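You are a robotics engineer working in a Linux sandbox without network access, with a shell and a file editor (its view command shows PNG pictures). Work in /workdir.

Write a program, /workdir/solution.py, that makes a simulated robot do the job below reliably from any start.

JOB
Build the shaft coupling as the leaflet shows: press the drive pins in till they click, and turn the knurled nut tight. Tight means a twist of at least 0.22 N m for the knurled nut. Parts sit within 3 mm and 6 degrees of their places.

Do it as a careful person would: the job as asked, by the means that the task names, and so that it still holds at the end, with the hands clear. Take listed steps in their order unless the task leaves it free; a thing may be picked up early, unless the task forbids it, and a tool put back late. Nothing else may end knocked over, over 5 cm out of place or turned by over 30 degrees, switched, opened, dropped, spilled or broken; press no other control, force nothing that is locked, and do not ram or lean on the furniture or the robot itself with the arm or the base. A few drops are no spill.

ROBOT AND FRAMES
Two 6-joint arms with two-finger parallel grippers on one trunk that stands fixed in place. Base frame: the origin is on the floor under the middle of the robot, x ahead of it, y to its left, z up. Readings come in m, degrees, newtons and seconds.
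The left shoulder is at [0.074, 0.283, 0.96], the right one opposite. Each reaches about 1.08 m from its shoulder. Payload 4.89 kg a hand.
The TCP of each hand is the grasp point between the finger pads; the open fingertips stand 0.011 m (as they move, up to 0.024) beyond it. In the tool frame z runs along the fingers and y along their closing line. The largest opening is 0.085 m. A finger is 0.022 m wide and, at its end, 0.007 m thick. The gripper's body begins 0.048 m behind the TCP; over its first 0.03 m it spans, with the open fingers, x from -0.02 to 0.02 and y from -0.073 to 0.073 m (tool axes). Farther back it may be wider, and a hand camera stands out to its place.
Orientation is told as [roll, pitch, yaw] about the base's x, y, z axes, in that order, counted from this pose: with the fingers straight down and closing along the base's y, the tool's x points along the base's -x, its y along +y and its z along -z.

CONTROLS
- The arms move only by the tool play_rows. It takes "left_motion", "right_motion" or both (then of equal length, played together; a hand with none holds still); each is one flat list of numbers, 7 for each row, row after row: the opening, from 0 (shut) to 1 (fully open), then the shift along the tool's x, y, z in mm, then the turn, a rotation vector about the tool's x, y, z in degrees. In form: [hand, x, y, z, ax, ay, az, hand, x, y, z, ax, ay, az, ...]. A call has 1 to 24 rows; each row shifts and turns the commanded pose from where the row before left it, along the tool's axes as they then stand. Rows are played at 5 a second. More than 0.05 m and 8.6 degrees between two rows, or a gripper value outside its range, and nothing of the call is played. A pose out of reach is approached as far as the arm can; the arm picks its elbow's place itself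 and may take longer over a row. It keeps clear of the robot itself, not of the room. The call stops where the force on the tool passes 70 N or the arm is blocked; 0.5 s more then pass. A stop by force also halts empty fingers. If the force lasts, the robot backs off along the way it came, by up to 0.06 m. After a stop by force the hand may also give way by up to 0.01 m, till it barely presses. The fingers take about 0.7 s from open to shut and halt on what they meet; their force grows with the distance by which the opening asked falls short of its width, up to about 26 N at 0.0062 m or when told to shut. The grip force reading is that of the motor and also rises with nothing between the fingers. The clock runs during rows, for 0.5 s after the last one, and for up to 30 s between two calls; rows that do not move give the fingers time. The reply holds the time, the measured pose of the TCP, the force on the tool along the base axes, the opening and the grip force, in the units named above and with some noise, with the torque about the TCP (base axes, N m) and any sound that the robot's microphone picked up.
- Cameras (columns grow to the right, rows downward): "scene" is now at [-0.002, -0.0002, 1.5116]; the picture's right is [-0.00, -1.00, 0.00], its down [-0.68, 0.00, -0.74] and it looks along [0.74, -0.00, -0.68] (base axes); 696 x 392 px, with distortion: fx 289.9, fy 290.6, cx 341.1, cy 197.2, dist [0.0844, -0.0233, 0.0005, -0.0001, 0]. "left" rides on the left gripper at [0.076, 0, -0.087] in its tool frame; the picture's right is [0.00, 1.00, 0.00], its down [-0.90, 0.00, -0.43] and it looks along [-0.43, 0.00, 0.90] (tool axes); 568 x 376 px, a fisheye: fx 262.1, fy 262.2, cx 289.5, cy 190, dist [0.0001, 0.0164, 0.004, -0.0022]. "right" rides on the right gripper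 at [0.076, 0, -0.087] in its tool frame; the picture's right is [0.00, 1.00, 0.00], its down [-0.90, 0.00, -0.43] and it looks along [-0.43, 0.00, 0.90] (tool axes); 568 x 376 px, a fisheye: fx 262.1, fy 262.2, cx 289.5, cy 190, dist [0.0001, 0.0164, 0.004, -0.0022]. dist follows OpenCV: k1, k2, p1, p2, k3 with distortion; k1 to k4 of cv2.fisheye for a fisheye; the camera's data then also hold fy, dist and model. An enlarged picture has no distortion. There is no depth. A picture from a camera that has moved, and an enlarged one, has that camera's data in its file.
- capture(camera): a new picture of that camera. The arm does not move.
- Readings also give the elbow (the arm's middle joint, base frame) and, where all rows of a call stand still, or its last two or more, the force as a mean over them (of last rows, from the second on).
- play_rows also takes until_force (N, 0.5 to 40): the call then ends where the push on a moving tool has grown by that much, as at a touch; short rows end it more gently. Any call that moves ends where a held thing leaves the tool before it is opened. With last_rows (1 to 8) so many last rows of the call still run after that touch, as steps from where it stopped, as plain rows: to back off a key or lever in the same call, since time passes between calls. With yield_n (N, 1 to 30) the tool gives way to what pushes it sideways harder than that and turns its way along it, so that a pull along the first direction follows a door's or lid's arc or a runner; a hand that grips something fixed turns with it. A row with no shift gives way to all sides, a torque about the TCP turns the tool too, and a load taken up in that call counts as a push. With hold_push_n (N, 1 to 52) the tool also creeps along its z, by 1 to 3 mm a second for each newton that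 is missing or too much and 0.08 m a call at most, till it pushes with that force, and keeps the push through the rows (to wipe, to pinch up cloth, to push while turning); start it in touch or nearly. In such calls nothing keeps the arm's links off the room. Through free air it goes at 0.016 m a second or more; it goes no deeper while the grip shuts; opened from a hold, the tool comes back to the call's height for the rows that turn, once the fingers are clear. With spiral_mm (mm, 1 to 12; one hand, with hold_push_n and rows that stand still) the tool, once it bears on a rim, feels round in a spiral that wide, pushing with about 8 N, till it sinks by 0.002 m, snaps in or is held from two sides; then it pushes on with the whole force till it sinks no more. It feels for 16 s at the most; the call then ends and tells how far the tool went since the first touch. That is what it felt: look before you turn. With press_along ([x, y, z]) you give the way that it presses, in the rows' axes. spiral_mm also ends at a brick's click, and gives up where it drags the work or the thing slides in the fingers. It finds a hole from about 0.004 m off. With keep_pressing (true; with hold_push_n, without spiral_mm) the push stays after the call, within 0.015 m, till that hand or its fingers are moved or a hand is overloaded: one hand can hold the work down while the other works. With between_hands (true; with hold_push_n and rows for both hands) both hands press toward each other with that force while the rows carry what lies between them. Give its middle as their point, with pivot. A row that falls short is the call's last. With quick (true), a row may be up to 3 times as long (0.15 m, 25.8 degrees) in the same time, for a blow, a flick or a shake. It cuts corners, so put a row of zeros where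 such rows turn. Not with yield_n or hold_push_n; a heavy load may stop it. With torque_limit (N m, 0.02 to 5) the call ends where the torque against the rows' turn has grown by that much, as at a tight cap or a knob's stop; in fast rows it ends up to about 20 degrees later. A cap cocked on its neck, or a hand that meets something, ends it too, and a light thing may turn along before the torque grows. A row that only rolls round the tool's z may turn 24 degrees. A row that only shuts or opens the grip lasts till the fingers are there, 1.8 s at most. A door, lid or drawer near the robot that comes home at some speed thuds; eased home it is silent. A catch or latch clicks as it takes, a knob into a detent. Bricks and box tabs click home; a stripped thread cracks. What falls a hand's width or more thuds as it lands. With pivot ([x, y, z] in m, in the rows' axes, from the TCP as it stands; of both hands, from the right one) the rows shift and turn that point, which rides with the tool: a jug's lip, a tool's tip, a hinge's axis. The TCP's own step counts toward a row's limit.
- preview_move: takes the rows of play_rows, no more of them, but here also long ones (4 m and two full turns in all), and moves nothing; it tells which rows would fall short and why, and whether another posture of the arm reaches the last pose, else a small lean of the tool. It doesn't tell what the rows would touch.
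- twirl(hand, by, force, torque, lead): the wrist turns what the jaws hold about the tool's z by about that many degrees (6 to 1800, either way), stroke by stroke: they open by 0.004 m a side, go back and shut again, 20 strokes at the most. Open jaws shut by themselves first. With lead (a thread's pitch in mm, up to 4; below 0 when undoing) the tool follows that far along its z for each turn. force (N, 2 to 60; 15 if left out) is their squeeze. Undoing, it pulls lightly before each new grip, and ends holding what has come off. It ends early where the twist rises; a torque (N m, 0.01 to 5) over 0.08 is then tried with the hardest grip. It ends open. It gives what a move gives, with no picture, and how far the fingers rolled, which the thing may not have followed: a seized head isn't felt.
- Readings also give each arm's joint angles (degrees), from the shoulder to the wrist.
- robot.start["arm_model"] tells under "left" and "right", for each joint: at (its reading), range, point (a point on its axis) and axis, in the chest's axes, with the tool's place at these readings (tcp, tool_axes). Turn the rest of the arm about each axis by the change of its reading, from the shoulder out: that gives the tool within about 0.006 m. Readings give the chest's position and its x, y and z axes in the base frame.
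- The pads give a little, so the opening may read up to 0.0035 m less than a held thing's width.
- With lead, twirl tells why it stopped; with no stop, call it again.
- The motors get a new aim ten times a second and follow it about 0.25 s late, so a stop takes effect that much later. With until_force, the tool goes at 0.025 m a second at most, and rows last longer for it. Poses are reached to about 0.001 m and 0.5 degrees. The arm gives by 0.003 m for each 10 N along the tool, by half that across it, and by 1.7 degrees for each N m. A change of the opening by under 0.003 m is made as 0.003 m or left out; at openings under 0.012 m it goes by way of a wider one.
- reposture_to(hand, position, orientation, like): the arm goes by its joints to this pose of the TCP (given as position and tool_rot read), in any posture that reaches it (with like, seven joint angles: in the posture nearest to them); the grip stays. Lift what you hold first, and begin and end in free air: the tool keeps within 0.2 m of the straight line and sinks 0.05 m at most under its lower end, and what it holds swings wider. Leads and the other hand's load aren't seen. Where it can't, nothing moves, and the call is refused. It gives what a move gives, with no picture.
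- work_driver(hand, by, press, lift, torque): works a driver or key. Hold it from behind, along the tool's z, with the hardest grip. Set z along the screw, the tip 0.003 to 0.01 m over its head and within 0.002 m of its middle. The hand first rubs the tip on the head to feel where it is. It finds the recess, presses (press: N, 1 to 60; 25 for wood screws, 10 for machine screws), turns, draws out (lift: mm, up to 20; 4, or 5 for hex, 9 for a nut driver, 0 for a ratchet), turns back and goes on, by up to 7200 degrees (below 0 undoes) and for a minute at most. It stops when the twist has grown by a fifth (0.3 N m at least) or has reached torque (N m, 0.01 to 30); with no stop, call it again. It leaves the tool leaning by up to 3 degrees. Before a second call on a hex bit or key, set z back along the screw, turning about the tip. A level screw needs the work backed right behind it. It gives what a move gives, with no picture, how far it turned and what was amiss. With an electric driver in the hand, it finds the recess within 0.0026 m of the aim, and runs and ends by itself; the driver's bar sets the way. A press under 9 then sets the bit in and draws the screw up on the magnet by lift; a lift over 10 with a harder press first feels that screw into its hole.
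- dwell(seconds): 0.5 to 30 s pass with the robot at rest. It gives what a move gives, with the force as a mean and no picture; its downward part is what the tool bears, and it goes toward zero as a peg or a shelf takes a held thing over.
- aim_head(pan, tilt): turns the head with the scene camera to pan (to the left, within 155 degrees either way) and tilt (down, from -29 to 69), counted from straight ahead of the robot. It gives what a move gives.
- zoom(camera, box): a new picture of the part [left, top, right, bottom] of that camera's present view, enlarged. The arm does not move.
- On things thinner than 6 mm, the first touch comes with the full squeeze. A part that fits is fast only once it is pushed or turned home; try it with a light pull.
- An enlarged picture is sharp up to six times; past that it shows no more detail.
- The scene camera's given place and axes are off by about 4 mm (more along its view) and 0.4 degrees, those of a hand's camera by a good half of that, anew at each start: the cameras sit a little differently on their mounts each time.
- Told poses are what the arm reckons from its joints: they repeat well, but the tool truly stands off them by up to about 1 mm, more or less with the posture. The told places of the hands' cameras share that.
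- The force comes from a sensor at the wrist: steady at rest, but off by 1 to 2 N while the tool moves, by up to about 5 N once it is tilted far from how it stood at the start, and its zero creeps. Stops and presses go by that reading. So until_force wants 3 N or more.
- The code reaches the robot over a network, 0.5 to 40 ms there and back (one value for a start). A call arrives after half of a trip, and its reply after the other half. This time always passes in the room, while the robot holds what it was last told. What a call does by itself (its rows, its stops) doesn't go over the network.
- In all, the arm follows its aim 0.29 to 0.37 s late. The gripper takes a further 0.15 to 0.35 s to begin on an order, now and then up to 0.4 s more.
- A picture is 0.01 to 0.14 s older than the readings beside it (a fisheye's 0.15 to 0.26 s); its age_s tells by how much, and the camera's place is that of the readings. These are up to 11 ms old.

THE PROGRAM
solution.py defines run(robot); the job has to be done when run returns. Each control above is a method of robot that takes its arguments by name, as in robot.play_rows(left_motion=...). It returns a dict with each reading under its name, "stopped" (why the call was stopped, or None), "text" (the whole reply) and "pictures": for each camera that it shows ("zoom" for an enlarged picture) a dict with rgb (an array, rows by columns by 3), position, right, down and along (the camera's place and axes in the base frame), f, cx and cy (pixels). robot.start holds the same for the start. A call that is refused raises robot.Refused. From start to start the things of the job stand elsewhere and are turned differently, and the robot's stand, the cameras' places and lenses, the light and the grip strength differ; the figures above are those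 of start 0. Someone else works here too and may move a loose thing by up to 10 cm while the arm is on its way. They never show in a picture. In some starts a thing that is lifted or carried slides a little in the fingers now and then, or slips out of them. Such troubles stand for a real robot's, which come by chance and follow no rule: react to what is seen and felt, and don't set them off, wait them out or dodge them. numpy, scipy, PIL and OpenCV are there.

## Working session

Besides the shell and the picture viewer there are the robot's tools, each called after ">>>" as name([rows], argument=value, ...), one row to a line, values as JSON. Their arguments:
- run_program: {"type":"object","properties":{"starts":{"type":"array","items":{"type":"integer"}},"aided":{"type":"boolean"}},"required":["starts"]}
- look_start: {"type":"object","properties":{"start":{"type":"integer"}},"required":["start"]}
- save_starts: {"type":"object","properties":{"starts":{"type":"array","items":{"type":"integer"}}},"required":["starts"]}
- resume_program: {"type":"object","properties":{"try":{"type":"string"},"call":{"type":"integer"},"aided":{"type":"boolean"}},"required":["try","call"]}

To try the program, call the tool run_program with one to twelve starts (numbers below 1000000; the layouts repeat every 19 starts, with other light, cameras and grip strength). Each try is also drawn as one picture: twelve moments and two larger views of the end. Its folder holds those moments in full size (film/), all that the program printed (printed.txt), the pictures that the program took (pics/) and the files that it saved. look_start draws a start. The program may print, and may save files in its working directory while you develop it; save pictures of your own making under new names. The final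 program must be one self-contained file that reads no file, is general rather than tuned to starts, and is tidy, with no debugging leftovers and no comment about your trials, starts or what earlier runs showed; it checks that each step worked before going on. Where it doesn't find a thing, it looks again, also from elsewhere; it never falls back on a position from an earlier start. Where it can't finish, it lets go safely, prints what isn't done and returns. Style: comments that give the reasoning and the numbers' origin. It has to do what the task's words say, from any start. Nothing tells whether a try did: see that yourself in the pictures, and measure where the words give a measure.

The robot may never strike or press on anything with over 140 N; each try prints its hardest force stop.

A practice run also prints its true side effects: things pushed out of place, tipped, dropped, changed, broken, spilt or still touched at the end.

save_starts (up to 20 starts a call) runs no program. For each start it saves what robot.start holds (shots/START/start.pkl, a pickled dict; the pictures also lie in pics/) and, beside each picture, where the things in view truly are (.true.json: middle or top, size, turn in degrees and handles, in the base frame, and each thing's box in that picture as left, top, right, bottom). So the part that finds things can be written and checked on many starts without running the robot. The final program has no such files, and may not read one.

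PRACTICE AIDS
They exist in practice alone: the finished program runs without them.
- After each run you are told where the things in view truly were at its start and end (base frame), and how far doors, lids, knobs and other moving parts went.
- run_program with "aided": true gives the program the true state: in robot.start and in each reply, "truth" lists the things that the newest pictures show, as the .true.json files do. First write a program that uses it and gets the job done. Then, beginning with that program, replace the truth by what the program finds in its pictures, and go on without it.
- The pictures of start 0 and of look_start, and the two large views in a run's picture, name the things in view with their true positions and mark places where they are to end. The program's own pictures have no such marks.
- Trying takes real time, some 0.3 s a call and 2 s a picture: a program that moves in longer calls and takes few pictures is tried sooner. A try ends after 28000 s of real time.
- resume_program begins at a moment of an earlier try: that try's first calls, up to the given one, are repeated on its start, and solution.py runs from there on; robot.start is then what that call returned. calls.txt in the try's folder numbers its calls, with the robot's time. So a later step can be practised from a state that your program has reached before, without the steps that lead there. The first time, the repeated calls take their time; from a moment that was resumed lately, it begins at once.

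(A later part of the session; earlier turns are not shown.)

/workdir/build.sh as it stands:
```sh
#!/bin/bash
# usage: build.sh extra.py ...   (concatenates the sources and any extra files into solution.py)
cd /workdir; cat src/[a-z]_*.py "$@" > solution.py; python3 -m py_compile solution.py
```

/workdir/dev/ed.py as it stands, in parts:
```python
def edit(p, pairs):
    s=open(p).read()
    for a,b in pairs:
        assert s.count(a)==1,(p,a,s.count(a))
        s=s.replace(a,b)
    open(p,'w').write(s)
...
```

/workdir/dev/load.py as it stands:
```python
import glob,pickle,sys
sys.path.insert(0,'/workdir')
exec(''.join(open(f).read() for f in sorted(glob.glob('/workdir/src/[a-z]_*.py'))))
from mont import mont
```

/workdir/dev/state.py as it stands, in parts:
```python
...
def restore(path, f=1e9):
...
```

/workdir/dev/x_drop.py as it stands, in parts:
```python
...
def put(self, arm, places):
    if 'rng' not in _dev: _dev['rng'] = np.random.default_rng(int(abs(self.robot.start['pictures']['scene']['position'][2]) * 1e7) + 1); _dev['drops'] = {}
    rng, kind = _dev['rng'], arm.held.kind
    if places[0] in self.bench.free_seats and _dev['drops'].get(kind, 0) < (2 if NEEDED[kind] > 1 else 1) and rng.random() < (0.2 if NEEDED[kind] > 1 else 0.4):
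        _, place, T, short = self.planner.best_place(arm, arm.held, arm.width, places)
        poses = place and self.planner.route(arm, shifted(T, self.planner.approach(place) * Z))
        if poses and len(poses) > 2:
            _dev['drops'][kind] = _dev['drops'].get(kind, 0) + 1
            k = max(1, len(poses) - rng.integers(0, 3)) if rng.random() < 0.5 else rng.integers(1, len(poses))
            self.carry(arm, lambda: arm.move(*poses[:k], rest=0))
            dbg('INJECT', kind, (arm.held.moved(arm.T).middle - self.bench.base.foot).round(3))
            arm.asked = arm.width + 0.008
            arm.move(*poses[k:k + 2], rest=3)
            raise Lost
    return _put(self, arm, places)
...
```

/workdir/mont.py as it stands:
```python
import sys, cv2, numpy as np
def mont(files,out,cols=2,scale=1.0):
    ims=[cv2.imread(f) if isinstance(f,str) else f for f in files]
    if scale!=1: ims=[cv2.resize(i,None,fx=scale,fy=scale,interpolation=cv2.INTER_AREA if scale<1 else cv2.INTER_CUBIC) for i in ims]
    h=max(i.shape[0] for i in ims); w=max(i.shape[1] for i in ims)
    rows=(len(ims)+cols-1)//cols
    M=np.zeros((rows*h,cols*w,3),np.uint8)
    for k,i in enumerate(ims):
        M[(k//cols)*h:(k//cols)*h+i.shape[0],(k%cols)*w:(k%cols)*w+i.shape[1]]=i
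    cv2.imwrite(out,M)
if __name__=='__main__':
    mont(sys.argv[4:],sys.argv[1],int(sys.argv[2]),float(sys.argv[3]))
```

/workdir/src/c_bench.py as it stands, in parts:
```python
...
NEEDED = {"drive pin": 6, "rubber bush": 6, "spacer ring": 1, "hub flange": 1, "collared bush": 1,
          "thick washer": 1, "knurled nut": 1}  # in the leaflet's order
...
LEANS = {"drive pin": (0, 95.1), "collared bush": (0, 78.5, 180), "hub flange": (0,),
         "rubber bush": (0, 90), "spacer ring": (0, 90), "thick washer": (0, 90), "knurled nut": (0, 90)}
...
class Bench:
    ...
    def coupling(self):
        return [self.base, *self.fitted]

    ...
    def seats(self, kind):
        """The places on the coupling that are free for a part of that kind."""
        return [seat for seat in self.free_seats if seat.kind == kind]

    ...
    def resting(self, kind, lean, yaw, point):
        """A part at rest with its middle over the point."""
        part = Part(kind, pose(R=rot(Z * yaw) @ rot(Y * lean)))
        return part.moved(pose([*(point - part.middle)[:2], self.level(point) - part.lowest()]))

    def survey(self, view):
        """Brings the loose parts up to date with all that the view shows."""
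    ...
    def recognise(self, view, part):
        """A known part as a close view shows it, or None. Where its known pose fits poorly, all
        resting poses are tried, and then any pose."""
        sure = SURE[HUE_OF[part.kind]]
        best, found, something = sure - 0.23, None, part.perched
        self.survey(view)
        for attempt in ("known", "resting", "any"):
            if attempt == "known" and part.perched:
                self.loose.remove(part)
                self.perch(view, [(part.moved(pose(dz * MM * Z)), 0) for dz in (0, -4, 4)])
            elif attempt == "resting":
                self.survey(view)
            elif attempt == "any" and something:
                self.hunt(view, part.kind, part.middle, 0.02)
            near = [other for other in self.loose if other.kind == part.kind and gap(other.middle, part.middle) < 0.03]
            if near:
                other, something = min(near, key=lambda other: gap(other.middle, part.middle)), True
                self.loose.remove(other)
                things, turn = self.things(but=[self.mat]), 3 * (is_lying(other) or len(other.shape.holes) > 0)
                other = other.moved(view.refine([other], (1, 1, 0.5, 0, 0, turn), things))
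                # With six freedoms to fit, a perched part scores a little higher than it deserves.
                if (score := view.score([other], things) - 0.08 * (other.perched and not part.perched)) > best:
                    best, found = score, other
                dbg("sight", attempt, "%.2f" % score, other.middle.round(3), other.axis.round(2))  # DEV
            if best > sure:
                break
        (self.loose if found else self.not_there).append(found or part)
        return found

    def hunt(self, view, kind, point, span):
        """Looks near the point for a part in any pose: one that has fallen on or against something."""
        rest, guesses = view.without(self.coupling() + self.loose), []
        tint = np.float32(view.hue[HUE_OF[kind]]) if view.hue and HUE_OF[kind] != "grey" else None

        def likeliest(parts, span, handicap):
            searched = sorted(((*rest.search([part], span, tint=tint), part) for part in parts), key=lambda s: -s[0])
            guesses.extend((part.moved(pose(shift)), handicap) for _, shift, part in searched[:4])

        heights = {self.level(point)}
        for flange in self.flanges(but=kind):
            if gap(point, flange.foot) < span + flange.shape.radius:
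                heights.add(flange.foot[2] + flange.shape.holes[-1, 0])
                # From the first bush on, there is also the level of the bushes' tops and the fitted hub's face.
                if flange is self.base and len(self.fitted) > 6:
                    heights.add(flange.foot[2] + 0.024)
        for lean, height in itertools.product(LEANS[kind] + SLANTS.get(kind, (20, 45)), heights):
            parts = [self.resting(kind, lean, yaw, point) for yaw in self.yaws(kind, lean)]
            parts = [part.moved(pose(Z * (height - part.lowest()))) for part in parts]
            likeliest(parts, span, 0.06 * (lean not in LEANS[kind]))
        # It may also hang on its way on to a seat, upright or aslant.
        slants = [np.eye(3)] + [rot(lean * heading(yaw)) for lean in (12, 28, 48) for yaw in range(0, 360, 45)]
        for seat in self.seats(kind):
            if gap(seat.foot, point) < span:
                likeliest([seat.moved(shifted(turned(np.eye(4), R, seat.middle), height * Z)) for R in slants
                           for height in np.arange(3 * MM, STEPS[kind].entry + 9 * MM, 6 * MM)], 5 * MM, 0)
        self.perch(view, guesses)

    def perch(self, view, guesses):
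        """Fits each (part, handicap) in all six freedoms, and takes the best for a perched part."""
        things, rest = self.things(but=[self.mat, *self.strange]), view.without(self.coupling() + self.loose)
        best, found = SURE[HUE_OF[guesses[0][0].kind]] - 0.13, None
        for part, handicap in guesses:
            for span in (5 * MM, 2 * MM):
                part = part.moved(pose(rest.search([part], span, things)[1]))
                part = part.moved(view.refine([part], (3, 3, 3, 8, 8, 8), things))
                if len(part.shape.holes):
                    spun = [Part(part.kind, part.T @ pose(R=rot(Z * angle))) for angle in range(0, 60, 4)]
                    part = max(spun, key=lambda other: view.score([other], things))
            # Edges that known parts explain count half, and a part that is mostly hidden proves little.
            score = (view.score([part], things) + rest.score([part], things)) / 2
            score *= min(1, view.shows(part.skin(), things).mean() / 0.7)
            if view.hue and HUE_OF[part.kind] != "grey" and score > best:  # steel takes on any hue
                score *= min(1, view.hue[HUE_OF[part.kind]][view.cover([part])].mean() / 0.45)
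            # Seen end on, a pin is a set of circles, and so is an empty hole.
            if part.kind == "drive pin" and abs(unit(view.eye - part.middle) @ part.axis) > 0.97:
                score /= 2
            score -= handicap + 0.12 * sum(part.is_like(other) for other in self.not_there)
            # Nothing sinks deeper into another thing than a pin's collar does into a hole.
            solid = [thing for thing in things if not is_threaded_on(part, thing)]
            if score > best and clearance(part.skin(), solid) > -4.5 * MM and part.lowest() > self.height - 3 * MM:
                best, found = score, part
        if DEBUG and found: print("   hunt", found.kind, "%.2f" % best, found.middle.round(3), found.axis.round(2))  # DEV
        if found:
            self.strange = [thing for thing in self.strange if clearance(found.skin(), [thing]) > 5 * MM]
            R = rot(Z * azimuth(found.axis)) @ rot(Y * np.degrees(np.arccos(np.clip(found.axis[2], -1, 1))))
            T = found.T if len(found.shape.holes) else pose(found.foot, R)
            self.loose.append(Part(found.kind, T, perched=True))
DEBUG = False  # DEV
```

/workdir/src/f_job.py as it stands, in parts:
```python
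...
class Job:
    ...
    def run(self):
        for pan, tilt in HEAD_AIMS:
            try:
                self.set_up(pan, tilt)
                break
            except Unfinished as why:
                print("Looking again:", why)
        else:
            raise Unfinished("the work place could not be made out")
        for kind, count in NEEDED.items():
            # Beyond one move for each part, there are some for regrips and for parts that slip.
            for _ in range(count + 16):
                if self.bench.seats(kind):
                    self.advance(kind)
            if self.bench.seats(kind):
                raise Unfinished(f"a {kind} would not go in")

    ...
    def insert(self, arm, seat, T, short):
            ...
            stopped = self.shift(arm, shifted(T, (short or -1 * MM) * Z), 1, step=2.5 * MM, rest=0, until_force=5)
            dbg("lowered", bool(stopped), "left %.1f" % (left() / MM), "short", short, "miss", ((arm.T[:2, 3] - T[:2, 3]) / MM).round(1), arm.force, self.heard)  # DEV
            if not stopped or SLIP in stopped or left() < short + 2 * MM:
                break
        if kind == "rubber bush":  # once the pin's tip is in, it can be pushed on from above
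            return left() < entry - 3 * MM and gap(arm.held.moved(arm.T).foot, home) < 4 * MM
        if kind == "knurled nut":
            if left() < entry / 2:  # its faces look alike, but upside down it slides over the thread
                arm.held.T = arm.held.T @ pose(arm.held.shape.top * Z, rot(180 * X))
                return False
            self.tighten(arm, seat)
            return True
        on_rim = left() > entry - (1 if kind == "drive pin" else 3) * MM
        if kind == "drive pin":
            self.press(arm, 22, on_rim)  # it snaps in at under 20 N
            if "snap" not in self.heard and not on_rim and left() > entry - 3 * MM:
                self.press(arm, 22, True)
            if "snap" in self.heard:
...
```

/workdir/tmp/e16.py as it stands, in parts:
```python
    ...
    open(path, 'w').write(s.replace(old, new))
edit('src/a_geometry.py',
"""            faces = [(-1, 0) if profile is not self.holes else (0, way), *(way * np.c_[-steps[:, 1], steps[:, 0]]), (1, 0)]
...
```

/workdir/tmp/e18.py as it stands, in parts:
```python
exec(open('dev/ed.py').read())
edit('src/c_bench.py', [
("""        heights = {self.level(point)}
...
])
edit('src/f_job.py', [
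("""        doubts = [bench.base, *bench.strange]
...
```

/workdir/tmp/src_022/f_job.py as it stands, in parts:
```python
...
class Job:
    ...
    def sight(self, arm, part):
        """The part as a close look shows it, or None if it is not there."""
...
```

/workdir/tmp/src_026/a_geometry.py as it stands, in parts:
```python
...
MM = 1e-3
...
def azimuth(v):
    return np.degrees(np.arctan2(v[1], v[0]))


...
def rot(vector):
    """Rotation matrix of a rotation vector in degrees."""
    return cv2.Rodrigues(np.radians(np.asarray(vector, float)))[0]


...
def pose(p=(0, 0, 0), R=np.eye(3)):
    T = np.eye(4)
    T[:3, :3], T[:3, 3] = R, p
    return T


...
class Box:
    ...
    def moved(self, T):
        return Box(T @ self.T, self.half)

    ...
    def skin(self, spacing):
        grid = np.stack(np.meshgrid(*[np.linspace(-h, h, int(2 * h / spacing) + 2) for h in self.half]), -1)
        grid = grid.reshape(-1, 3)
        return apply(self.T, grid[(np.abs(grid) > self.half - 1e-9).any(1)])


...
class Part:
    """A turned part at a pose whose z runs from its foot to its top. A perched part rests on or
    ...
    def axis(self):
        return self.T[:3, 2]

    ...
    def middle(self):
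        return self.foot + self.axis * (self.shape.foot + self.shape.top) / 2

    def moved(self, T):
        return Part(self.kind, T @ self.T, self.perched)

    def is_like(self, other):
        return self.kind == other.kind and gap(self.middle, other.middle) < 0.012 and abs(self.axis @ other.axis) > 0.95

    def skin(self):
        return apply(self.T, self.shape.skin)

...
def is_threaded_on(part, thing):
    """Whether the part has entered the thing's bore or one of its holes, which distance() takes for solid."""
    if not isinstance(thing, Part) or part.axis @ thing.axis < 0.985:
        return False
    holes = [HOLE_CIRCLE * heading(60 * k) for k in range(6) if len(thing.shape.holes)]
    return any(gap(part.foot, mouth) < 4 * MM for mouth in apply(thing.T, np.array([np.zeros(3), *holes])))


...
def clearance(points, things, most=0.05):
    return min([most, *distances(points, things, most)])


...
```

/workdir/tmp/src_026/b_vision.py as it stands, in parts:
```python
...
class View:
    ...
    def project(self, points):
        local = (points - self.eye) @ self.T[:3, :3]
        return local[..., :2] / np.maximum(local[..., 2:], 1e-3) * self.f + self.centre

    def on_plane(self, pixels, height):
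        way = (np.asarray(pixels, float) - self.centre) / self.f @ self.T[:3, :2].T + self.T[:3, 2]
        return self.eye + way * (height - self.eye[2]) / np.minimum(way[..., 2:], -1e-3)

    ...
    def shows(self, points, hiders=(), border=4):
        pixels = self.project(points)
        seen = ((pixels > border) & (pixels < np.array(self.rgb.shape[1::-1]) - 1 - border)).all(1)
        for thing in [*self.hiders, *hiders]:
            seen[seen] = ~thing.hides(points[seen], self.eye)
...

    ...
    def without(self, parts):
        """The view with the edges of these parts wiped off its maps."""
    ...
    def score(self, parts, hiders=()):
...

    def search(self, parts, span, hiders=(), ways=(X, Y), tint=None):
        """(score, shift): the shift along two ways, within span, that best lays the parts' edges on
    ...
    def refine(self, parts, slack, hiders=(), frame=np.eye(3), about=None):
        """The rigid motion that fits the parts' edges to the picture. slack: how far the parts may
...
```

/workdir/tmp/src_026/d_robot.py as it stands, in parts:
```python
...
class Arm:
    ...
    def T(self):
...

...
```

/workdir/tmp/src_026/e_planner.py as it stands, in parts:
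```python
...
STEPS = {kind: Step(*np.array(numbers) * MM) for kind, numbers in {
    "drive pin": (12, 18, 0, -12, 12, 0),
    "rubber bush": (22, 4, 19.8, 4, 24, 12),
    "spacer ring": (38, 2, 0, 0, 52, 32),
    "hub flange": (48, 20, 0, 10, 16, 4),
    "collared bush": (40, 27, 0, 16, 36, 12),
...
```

```bash
cd /workdir; grep -A4 -E "^\[(623|640|663|542|523|404) " runs/029_start408/log.txt | cut -c1-200 | head -50; cat > tmp/t6.py <<'EOF'
exec(open('dev/state.py').read())
def dbg(*a): print('     ',*a)
import sys
cases=[('027_start417',n) for n in (427,452,475,546,563,582)]+[('029_start408',n) for n in (623,640,663)]
for folder,n in cases:
    job,v=restore(f'runs/{folder}/s{n:04d}_sight.pkl'); b=job.bench
    p=[p for p in b.loose if p.kind=='knurled nut'][0]; b.loose.remove(p)
    part=b.resting(p.kind,90,azimuth(p.axis)+3,p.middle+[0.002,-0.001,0]); b.loose.append(part)
    DEBUG='-v' in sys.argv
    print(folder,n); f=b.recognise(v,part); print('   =>',f.middle.round(4),f.axis.round(2),f.perched, len([p for p in b.loose if p.kind=='knurled nut']))
EOF
python3 tmp/t6.py -v | cut -c1-150 | head -70
```

```text
[404 713s] not there
[405 713s] around [0, 0, 0, 0, 0, 0, 0] [] strange [array([ 0.71, -0.11,  0.75])]
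[415 722s] stock 0.72 0.72 [-0.0004  0.      0.    ] [ 0.   0.  -0.3]
[415 722s] scene [0, 0, 0, 0, 0, 0, 0] [] strange []
[418 743s] coupling 0.74 [-0.38 -0.95  0.37] [ 0.   0.  -0.7]
--
[523 1123s] not there
[524 1123s] around [0, 0, 0, 0, 0, 0, 0] [] strange []
[534 1132s] stock 0.71 0.71 [-0.0002  0.0003  0.    ] [0.  0.  0.1]
[534 1132s] scene [0, 0, 0, 0, 0, 0, 0] [] strange []
[537 1155s] coupling 0.78 [-0.12 -0.25  0.41] [ 0.    0.   -0.51]
--
[542 1179s] coupling 0.81 [-0.08 -0.03  0.22] [ 0.    0.   -0.08]
[542 1179s] inspect 0.71 [ 0.4 -0.3 -2.1]
[542 1179s] find [0, 0, 0, 0, 0, 0, 1] [('knurled nut', array([ 0.776, -0.003,  0.835]), array([0.58, 0.49, 0.65]))] strange []
[542 1179s] == knurled nut left tilt 0 cost 8.3 [ 0.776 -0.003  0.835] SPOT [0.708 0.187 0.756]
[544 1193s] coupling 0.90 [ 0.21  0.09 -0.37] [0.   0.   0.04]
[544 1193s] sight known 0.52 [ 0.776 -0.003  0.836] [0.59 0.48 0.65]
[544 1193s] seen [0.5 0.  1. ] 
[549 1203s] gripped 0.0336 24.0 [-0.1  0.3 -0.2] [-0.5 -0.9  1.2]
--
[623 1339s] sight known 0.43 [ 0.643 -0.203  0.757] [0.84 0.55 0.  ]
[623 1339s] sight resting 0.43 [ 0.642 -0.202  0.757] [-0.84 -0.53  0.  ]
[623 1339s] sight any 0.51 [ 0.643 -0.202  0.76 ] [-0.84 -0.54  0.  ]
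[623 1339s] seen [ 3.4 -1.7  3.3] 
[623 1339s] no plan after sight
[623 1339s] == knurled nut right tilt 0 cost 3.6 [ 0.643 -0.202  0.76 ] SPOT [ 0.646 -0.176  0.756]
[625 1352s] sight known 0.54 [ 0.643 -0.202  0.759] [-0.84 -0.54  0.01]
[625 1352s] seen [-0.6  0.  -1. ] 
[629 1360s] gripped 0.016 24.0 [-0.2  0.3 -0. ] [-2.3  1.3  0.9]
[632 1364s] held 0.66 [-0.3  0.4  1.4] [-0.1 -0.1  0. ]
--
[640 1377s] sight known 0.43 [ 0.643 -0.171  0.756] [-0.59 -0.81  0.  ]
[640 1377s] sight any 0.47 [ 0.642 -0.171  0.76 ] [-0.59 -0.81 -0.  ]
[640 1377s] seen [ 2.1 -1.4  3.1] 
[640 1377s] no plan after sight
[640 1377s] == knurled nut right tilt 0 cost 3.6 [ 0.642 -0.171  0.76 ] SPOT [ 0.645 -0.206  0.756]
[642 1390s] sight known 0.47 [ 0.641 -0.171  0.759] [-0.59 -0.81  0.  ]
[642 1390s] seen [-0.9  0.4 -1. ] 
[646 1398s] gripped 0.016 23.9 [-0.4  0.1 -0.3] [-1.1  1.   1.5]
[649 1401s] held 0.46 [-4.   0.2  5.1] [ 0.1  0.  -0. ]
--
[663 1419s] sight known 0.40 [ 0.632 -0.193  0.757] [-0.6 -0.8  0. ]
[663 1419s] seen [-7.6  7.1  0.1] 
[663 1419s] no plan after sight
[663 1419s] == knurled nut right tilt 30 cost 4.4 [ 0.632 -0.193  0.757] SPOT [0.64 0.16 0.74]
[665 1422s] sight known 0.46 [ 0.633 -0.193  0.757] [-0.61 -0.79  0.  ]
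[665 1422s] seen [ 0.5 -0.5  0.4] 
[671 1431s] gripped 0.0328 24.2 [ 0.2  0.4 -0.3] [-0.8  1.4  3. ]
[674 1437s] held 0.78 [ 0.2  0.4 -2.5] [ 0.3  0.1 -0.2]
027_start417 427
    knurled nut [ 0.926 -0.237  0.756] [-0.17  0.99  0.  ] edges 0.40 fill 0.46 share 1.00
    knurled nut [ 0.93  -0.256  0.748] [0. 0. 1.] edges 0.27 fill 0.58 share 0.97
    knurled nut [ 0.92  -0.241  0.756] [-0.97 -0.23  0.  ] edges 0.20 fill 0.50 share 0.64
    knurled nut [ 0.929 -0.241  0.756] [-0.96  0.28  0.  ] edges 0.19 fill 0.51 share 0.89
    knurled nut [ 0.925 -0.237  0.756] [-0.19  0.98  0.  ] edges 0.37 fill 0.46 share 1.00
      sight known 0.28 [ 0.93  -0.256  0.748] [0. 0. 1.]
    knurled nut [ 0.93  -0.256  0.748] [0. 0. 1.] edges 0.27 fill 0.58 share 0.97
    knurled nut [ 0.921 -0.241  0.756] [-0.96 -0.27  0.  ] edges 0.16 fill 0.50 share 0.67
    knurled nut [ 0.929 -0.241  0.756] [-0.96  0.28  0.  ] edges 0.19 fill 0.51 share 0.89
    knurled nut [ 0.925 -0.237  0.756] [-0.19  0.98  0.  ] edges 0.37 fill 0.46 share 1.00
      sight resting 0.28 [ 0.93  -0.256  0.747] [0. 0. 1.]
   hunt knurled nut 0.60 [ 0.925 -0.235  0.758] [-0.17  0.99 -0.01]
      sight any 0.52 [ 0.925 -0.235  0.758] [-0.17  0.99 -0.01]
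   => [ 0.9249 -0.2353  0.7582] [-0.17  0.99 -0.01] True 1
027_start417 452
    knurled nut [ 0.796 -0.246  0.756] [-0.06  1.    0.  ] edges 0.42 fill 0.44 share 1.00
    knurled nut [ 0.798 -0.264  0.748] [0. 0. 1.] edges 0.27 fill 0.56 share 0.98
    knurled nut [ 0.798 -0.256  0.756] [-1. -0.  0.] edges 0.19 fill 0.54 share 0.62
    knurled nut [ 0.793 -0.25   0.756] [-0.87 -0.49  0.  ] edges 0.21 fill 0.51 share 0.86
    knurled nut [ 0.798 -0.249  0.756] [-0.86  0.52  0.  ] edges 0.20 fill 0.49 share 0.93
      sight known 0.27 [ 0.798 -0.264  0.748] [0. 0. 1.]
    knurled nut [ 0.798 -0.264  0.748] [0. 0. 1.] edges 0.27 fill 0.55 share 0.98
    knurled nut [ 0.798 -0.256  0.756] [-1.  0.  0.] edges 0.19 fill 0.54 share 0.62
    knurled nut [ 0.793 -0.25   0.756] [-0.87 -0.49  0.  ] edges 0.21 fill 0.50 share 0.86
    knurled nut [ 0.798 -0.249  0.756] [-0.86  0.52  0.  ] edges 0.20 fill 0.49 share 0.93
      sight resting 0.27 [ 0.798 -0.264  0.748] [0. 0. 1.]
   hunt knurled nut 0.62 [ 0.796 -0.244  0.758] [-0.06  1.   -0.01]
      sight any 0.54 [ 0.796 -0.244  0.758] [-0.06  1.   -0.01]
   => [ 0.7958 -0.2436  0.7582] [-0.06  1.   -0.01] True 1
027_start417 475
    knurled nut [ 0.784 -0.23   0.756] [-0.07  1.    0.  ] edges 0.40 fill 0.44 share 1.00
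    knurled nut [ 0.787 -0.249  0.748] [0. 0. 1.] edges 0.28 fill 0.56 share 0.96
    knurled nut [ 0.781 -0.236  0.756] [-0.85 -0.53  0.  ] edges 0.21 fill 0.51 share 0.84
    knurled nut [ 0.786 -0.233  0.756] [-0.87  0.49  0.  ] edges 0.19 fill 0.49 share 0.92
    knurled nut [ 0.777 -0.234  0.756] [-0.97 -0.24  0.  ] edges 0.16 fill 0.46 share 0.64
      sight known 0.28 [ 0.787 -0.249  0.748] [0. 0. 1.]
    knurled nut [ 0.787 -0.249  0.748] [0. 0. 1.] edges 0.28 fill 0.56 share 0.96
    knurled nut [ 0.781 -0.236  0.756] [-0.85 -0.53  0.  ] edges 0.21 fill 0.51 share 0.84
    knurled nut [ 0.786 -0.234  0.756] [-0.87  0.5   0.  ] edges 0.19 fill 0.48 share 0.93
    knurled nut [ 0.788 -0.234  0.756] [-0.97  0.26  0.  ] edges 0.18 fill 0.48 share 0.79
      sight resting 0.28 [ 0.787 -0.249  0.748] [0. 0. 1.]
   hunt knurled nut 0.63 [ 0.783 -0.228  0.758] [-0.08  1.   -0.01]
      sight any 0.55 [ 0.783 -0.228  0.758] [-0.08  1.   -0.01]
   => [ 0.7831 -0.2281  0.7582] [-0.08  1.   -0.01] True 1
027_start417 546
    knurled nut [1.02  0.073 0.756] [-0.27  0.96  0.  ] edges 0.18 fill 0.86 share 1.00
    knurled nut [1.031 0.069 0.748] [0. 0. 1.] edges 0.17 fill 0.68 share 1.00
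    knurled nut [1.012 0.071 0.756] [-0.24  0.97  0.  ] edges 0.34 fill 0.70 share 1.00
    knurled nut [1.019 0.071 0.756] [-0.09  1.    0.  ] edges 0.05 fill 0.83 share 1.00
    knurled nut [1.02  0.068 0.756] [-1.   -0.04  0.  ] edges 0.14 fill 0.69 share 1.00
      sight known 0.34 [1.012 0.071 0.756] [-0.24  0.97  0.  ]
    knurled nut [1.031 0.069 0.748] [0. 0. 1.] edges 0.17 fill 0.68 share 1.00
    knurled nut [1.012 0.071 0.756] [-0.24  0.97  0.  ] edges 0.34 fill 0.70 share 1.00
    knurled nut [1.019 0.071 0.756] [-0.09  1.    0.  ] edges 0.05 fill 0.83 share 1.00
    knurled nut [1.02  0.068 0.756] [-1.   -0.04  0.  ] edges 0.14 fill 0.69 share 1.00
      sight resting 0.34 [1.012 0.071 0.756] [-0.24  0.97  0.  ]
   hunt knurled nut 0.38 [1.009 0.07  0.757] [-0.25  0.97  0.01]
      sight any 0.30 [1.009 0.07  0.757] [-0.25  0.97  0.01]
   => [1.0119 0.071  0.7563] [-0.24  0.97  0.  ] False 1
027_start417 563
    knurled nut [ 0.8   -0.232  0.756] [-0.09  1.    0.  ] edges 0.41 fill 0.44 share 1.00
    knurled nut [ 0.803 -0.251  0.748] [0. 0. 1.] edges 0.23 fill 0.57 share 0.97
    knurled nut [ 0.802 -0.234  0.756] [-0.87  0.5   0.  ] edges 0.17 fill 0.48 share 0.91
    knurled nut [ 0.797 -0.237  0.756] [-0.87 -0.49  0.  ] edges 0.22 fill 0.52 share 0.84
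    knurled nut [ 0.798 -0.242  0.756] [-1.  0.  0.] edges 0.23 fill 0.55 share 0.64
      sight known 0.23 [ 0.803 -0.251  0.748] [0. 0. 1.]
    knurled nut [ 0.803 -0.251  0.748] [0. 0. 1.] edges 0.23 fill 0.56 share 0.97
    knurled nut [ 0.802 -0.234  0.756] [-0.87  0.5   0.  ] edges 0.17 fill 0.48 share 0.91
    knurled nut [ 0.797 -0.237  0.756] [-0.87 -0.49  0.  ] edges 0.22 fill 0.52 share 0.84
```

```bash
cd /workdir && cat > tmp/e19.py <<'EOF'
exec(open('dev/ed.py').read())
edit('src/a_geometry.py', [
("""    def is_like(self, other):
""", """    def flipped(self):
        \"\"\"The part in the same place, with its top where its foot was.\"\"\"
        return Part(self.kind, self.T @ pose(self.shape.top * Z, rot(180 * X)), self.perched)

    def is_like(self, other):
"""),
])
edit('src/c_bench.py', [
("""            T = found.T if len(found.shape.holes) else pose(found.foot, R)
            self.loose.append(Part(found.kind, T, perched=True))
""", """            T = found.T if len(found.shape.holes) else pose(found.foot, R)
            self.loose.append(self.settled(view, Part(found.kind, T, perched=True)))

    def settled(self, view, part):
        \"\"\"The part at rest, if it is within 6 degrees of that and within the 4 mm by which a fit may be
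        off along the line of sight. A survey misses it where its steel mirrors the bench's green.\"\"\"
        for lean in LEANS[part.kind]:
            flat = self.resting(part.kind, lean, azimuth(part.T[:3, 1]) - 90, part.middle)
            if flat.axis @ part.axis > 0.995 and abs(flat.middle[2] - part.middle[2]) < 4 * MM:
                return flat.moved(pose(view.on_plane(view.project(part.middle), flat.middle[2]) - flat.middle))
        return part
"""),
("""        (self.loose if found else self.not_there).append(found or part)
""", """        if found and part.kind == "knurled nut" and found.axis @ part.axis < -0.9:
            found = found.flipped()  # its faces look alike, so what was known of them still holds
        (self.loose if found else self.not_there).append(found or part)
"""),
("""np.arange(3 * MM, STEPS[kind].entry + 9 * MM, 6 * MM)], 5 * MM, 0)""",
 """np.arange(-3 * MM, STEPS[kind].entry + 9 * MM, 6 * MM)], 5 * MM, 0)"""),
])
edit('src/f_job.py', [
("""                arm.held.T = arm.held.T @ pose(arm.held.shape.top * Z, rot(180 * X))
""", """                arm.held = arm.held.flipped()
"""),
("range(count + 16)", "range(count + 24)"),
])
EOF
python3 tmp/e19.py; python3 tmp/t6.py | grep -E "=>|start" | paste - - | cut -c1-150; cat > tmp/t7.py <<'EOF'
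exec(open('dev/state.py').read())
DEBUG=True
job,v=restore('runs/029_start408/s0542_find.pkl'); b=job.bench
b.loose=[]; DEBUG=False; b.survey(v); DEBUG=True; b.loose=[]
b.hunt(v,'knurled nut',b.base.middle,0.075); print([(p.kind,p.middle.round(4),p.axis.round(2),p.perched) for p in b.loose])
EOF
python3 tmp/t7.py; head -30 dev/t_hunt2.py; head -20 dev/t_reg.py
```

```text
027_start417 427	   => [ 0.9253 -0.2367  0.7569] [-0.17  0.99  0.  ] False 1
027_start417 452	   => [ 0.796  -0.245   0.7569] [-0.06  1.    0.  ] False 1
027_start417 475	   => [ 0.7833 -0.2295  0.757 ] [-0.08  1.    0.  ] False 1
027_start417 546	   => [1.009  0.0704 0.7563] [-0.25  0.97  0.  ] False 1
027_start417 563	   => [ 0.7995 -0.2311  0.7571] [-0.07  1.    0.  ] False 1
027_start417 582	   => [ 0.7804 -0.2301  0.7571] [-0.08  1.    0.  ] False 1
029_start408 623	   => [ 0.6428 -0.2025  0.7568] [-0.84 -0.55  0.  ] False 1
029_start408 640	   => [ 0.6431 -0.1708  0.7565] [-0.59 -0.81  0.  ] False 1
029_start408 663	   => [ 0.6324 -0.193   0.7566] [-0.6 -0.8  0. ] False 1
   hunt knurled nut 0.51 [ 0.776 -0.003  0.835] [0.58 0.49 0.65]
[('knurled nut', array([ 0.7759, -0.0033,  0.8346]), array([0.58, 0.49, 0.65]), True)]
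exec(open('/workdir/dev/state.py').read())
import sys
def dbg(*a): pass
for path,kind in [a.split(':') for a in sys.argv[1:]]:
    job,v=restore('runs/'+path+'.pkl'); kind=[k for k in NEEDED if kind in k][0]; b=job.bench
    b.loose=[p for p in b.loose if not p.perched and (p.kind!=kind or gap(p.middle,b.base.foot)>.15)]
    t=time.time(); b.survey(v); print(path,'survey',[(p.middle.round(3),p.axis.round(2),round(v.score([p],b.things(but=[p,b.mat])),2)) for p in b.loose if p.kind==kind and gap(p.middle,b.base.foot)<.15],'%.1fs'%(time.time()-t))
    DEBUG=True; t=time.time(); b.hunt(v,kind,b.base.foot,0.075); DEBUG=False
    print('      truth',[(np.round(x['centre'],3),x.get('tilt')) for x in job.S['truth'] or [] if x['name']==kind and gap(x['centre'],b.base.foot)<.12 and (NEEDED[kind]==1 or not any(gap(x['centre'],f.middle)<.003 and abs(x['centre'][2]-f.middle[2])<.004 for f in b.fitted))],'%.1fs'%(time.time()-t))
exec(open('dev/load.py').read())
for n in (3,10,18):
    D=pickle.load(open(f'runs/009_start{n}/survey.pkl','rb')); o=D['tiles'][0]
    for t in D['tiles'][1:]:
        s=t['f']/o['f']; M=np.array([[s,0,t['cx']-s*o['cx']],[0,s,t['cy']-s*o['cy']]])
        a=cv2.warpAffine(o['rgb'].astype(np.float32).mean(2),M,t['rgb'].shape[1::-1],flags=cv2.INTER_CUBIC); b=cv2.GaussianBlur(t['rgb'].astype(np.float32).mean(2),(0,0),2)
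        w=np.eye(2,3,dtype=np.float32); cv2.findTransformECC(a,b,w,cv2.MOTION_TRANSLATION)
        print(n,round(s,2),w[:,2].round(2),end=' | ')
    print()
```

```bash
cd /workdir/runs/029_start408 && python3 /workdir/mont.py /workdir/tmp/m.png 3 1.0 v0510_inspect.jpg v0542_find.jpg v0544_sight.jpg 2>&1 || ls v05*; grep -E "^\[(50[4-9]|51[0-9]|53[0-9]) " log.txt | cut -c1-160
```

```text
[504 983s] twirl 880.0 None
[505 1054s] twirl 900.0 None
[506 1085s] twirl 180.0 the grip shut on nothing
[510 1090s] coupling 0.81 [-0.02  0.1   0.18] [0.   0.   0.01]
[510 1090s] inspect 0.45 [ 0.4 -0.4 -0.1]
[534 1132s] stock 0.71 0.71 [-0.0002  0.0003  0.    ] [0.  0.  0.1]
[534 1132s] scene [0, 0, 0, 0, 0, 0, 0] [] strange []
[537 1155s] coupling 0.78 [-0.12 -0.25  0.41] [ 0.    0.   -0.51]
[537 1155s] inspect 0.65 [-0.1  0.2  1.3]
[537 1155s] find [0, 0, 0, 0, 0, 0, 0] [] strange []
[539 1165s] coupling 0.78 [-0.08 -0.18 -0.33] [0.   0.   0.03]
[539 1165s] inspect 0.59 [ 0.5 -0.3 -1.3]
[539 1165s] find [0, 0, 0, 0, 0, 0, 0] [] strange []
```

View /workdir/tmp/m.png

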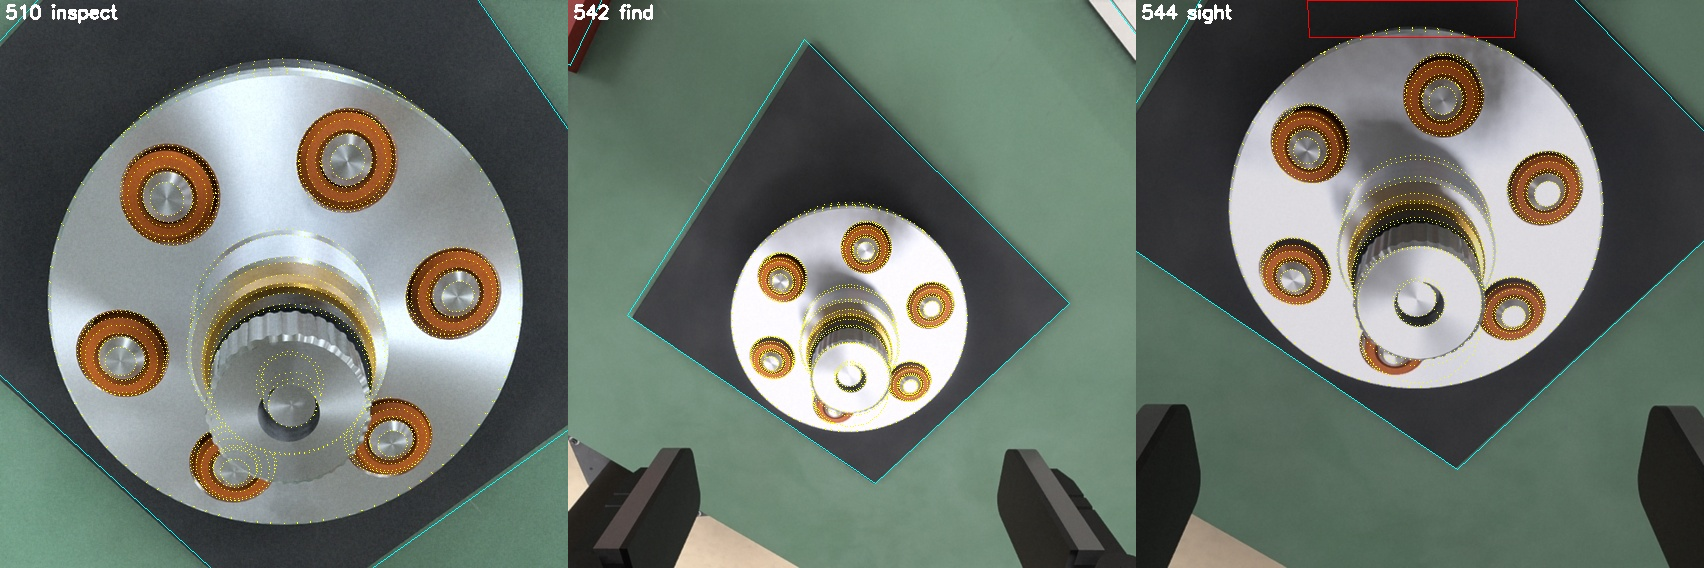

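```bash
cd /workdir && cat > tmp/t7.py <<'EOF'
exec(open('dev/state.py').read())
for n in ('0537_find','0539_find','0542_find','0544_sight'):
    job,v=restore(f'runs/029_start408/s{n}.pkl'); b=job.bench
    b.loose=[]; b.survey(v); b.loose=[]
    seat=b.seats('knurled nut')[0]
    things, rest = b.things(but=[b.mat, *b.strange]), v.without(b.coupling() + b.loose)
    for dz in (-3,0,3):
        part=seat.moved(pose(dz*MM*Z))
        for span in (5*MM,2*MM):
            part = part.moved(pose(rest.search([part], span, things)[1]))
            part = part.moved(v.refine([part], (3, 3, 3, 8, 8, 8), things))
        solid = [t for t in things if not is_threaded_on(part, t)]
        print(n,dz,((part.foot-seat.foot)/MM).round(1),part.axis.round(2),'%.2f %.2f'%(v.score([part],things),rest.score([part],things)),'shows %.2f'%v.shows(part.skin(),things).mean(), 'clear %.4f'%clearance(part.skin(),solid))
    orig=b.perch
    def spy(view,guesses):
        for g,h in guesses[-4:]: print('      guess',((g.foot-seat.foot)/MM).round(1),g.axis.round(2))
        orig(view,guesses)
    b.perch=spy; DEBUG=True; b.hunt(v,'knurled nut',b.base.middle,0.075); DEBUG=False
EOF
python3 tmp/t7.py
```

```text
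0537_find -3 [-0.1  0.   1. ] [0.01 0.01 1.  ] 0.65 0.31 shows 1.00 clear 0.0417
0537_find 0 [-0.2  0.1  1.3] [0.01 0.01 1.  ] 0.66 0.31 shows 1.00 clear 0.0419
0537_find 3 [-0.2  0.1  1.5] [0.01 0.01 1.  ] 0.65 0.31 shows 1.00 clear 0.0420
      guess [ 7.5 -8.5  5.6] [-0.53  0.53  0.67]
      guess [ 0.5  1.2 -2.8] [ 0.15 -0.15  0.98]
      guess [ 1.7 -0.7 -3. ] [0. 0. 1.]
      guess [ 6.2 -3.3  3.2] [-0.15  0.15  0.98]
   hunt knurled nut 0.48 [0.78  0.001 0.835] [0.01 0.01 1.  ]
0539_find -3 [ 0.5 -1.4  1.3] [0. 0. 1.] 0.61 0.22 shows 1.00 clear 0.0417
0539_find 0 [ 0.5 -1.4  1.4] [0. 0. 1.] 0.61 0.22 shows 1.00 clear 0.0418
0539_find 3 [ 0.5 -1.5  1.6] [0. 0. 1.] 0.60 0.21 shows 1.00 clear 0.0419
      guess [ 0.6  0.6 -3. ] [0. 0. 1.]
      guess [0.6 2.7 9.2] [0.   0.21 0.98]
      guess [ 0.5 -0.6 15.2] [0.15 0.15 0.98]
      guess [0.5 2.6 9.2] [0.15 0.15 0.98]
   hunt knurled nut 0.41 [ 0.78  -0.001  0.835] [0. 0. 1.]
0542_find -3 [ 1.  -0.   0.1] [0.01 0.   1.  ] 0.70 0.22 shows 1.00 clear 0.0404
0542_find 0 [1.3 0.1 1. ] [0.01 0.   1.  ] 0.71 0.24 shows 1.00 clear 0.0411
0542_find 3 [1.3 0.2 1.1] [0.01 0.   1.  ] 0.70 0.23 shows 1.00 clear 0.0412
      guess [-9.2 -9.2 -0.4] [0.53 0.53 0.67]
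      guess [-6.7 -8.4  5.6] [0.53 0.53 0.67]
      guess [-6.  -6.  -2.1] [0.33 0.33 0.88]
      guess [-3.7 -4.5  3.2] [0.15 0.15 0.98]
   hunt knurled nut 0.51 [ 0.776 -0.003  0.835] [0.58 0.49 0.65]
0544_sight -3 [1.3 0.1 1.1] [ 0.01 -0.    1.  ] 0.70 0.36 shows 1.00 clear 0.0415
0544_sight 0 [1.3 0.1 1.2] [ 0. -0.  1.] 0.73 0.37 shows 1.00 clear 0.0415
0544_sight 3 [1.3 0.1 1.3] [ 0. -0.  1.] 0.73 0.37 shows 1.00 clear 0.0416
      guess [ 0. -1. -3.] [0. 0. 1.]
      guess [-7.2 -8.2  5.6] [0.53 0.53 0.67]
      guess [2.  0.5 3. ] [0. 0. 1.]
      guess [-3.7 -4.5  3.2] [ 0.21 -0.    0.98]
   hunt knurled nut 0.55 [0.781 0.001 0.835] [ 0. -0.  1.]
```

```bash
cd /workdir && cp dev/x_drop.py dev/x_drop2.py && python3 - <<'EOF'
s=open('dev/x_drop2.py').read()
s=s.replace("k = max(1, len(poses) - rng.integers(0, 3)) if rng.random() < 0.5 else rng.integers(1, len(poses))","k = rng.integers(1, len(poses))")
s=s.replace("(0.2 if NEEDED[kind] > 1 else 0.4)","(0.15 if NEEDED[kind] > 1 else 0.55)").replace("< 0.3\n","< 0.15\n")
open('dev/x_drop2.py','w').write(s)
EOF
./build.sh dev/debug.py dev/x_drop2.py && rm -rf tmp/src_030 && cp -r src tmp/src_030
```

```text
(no output)
```

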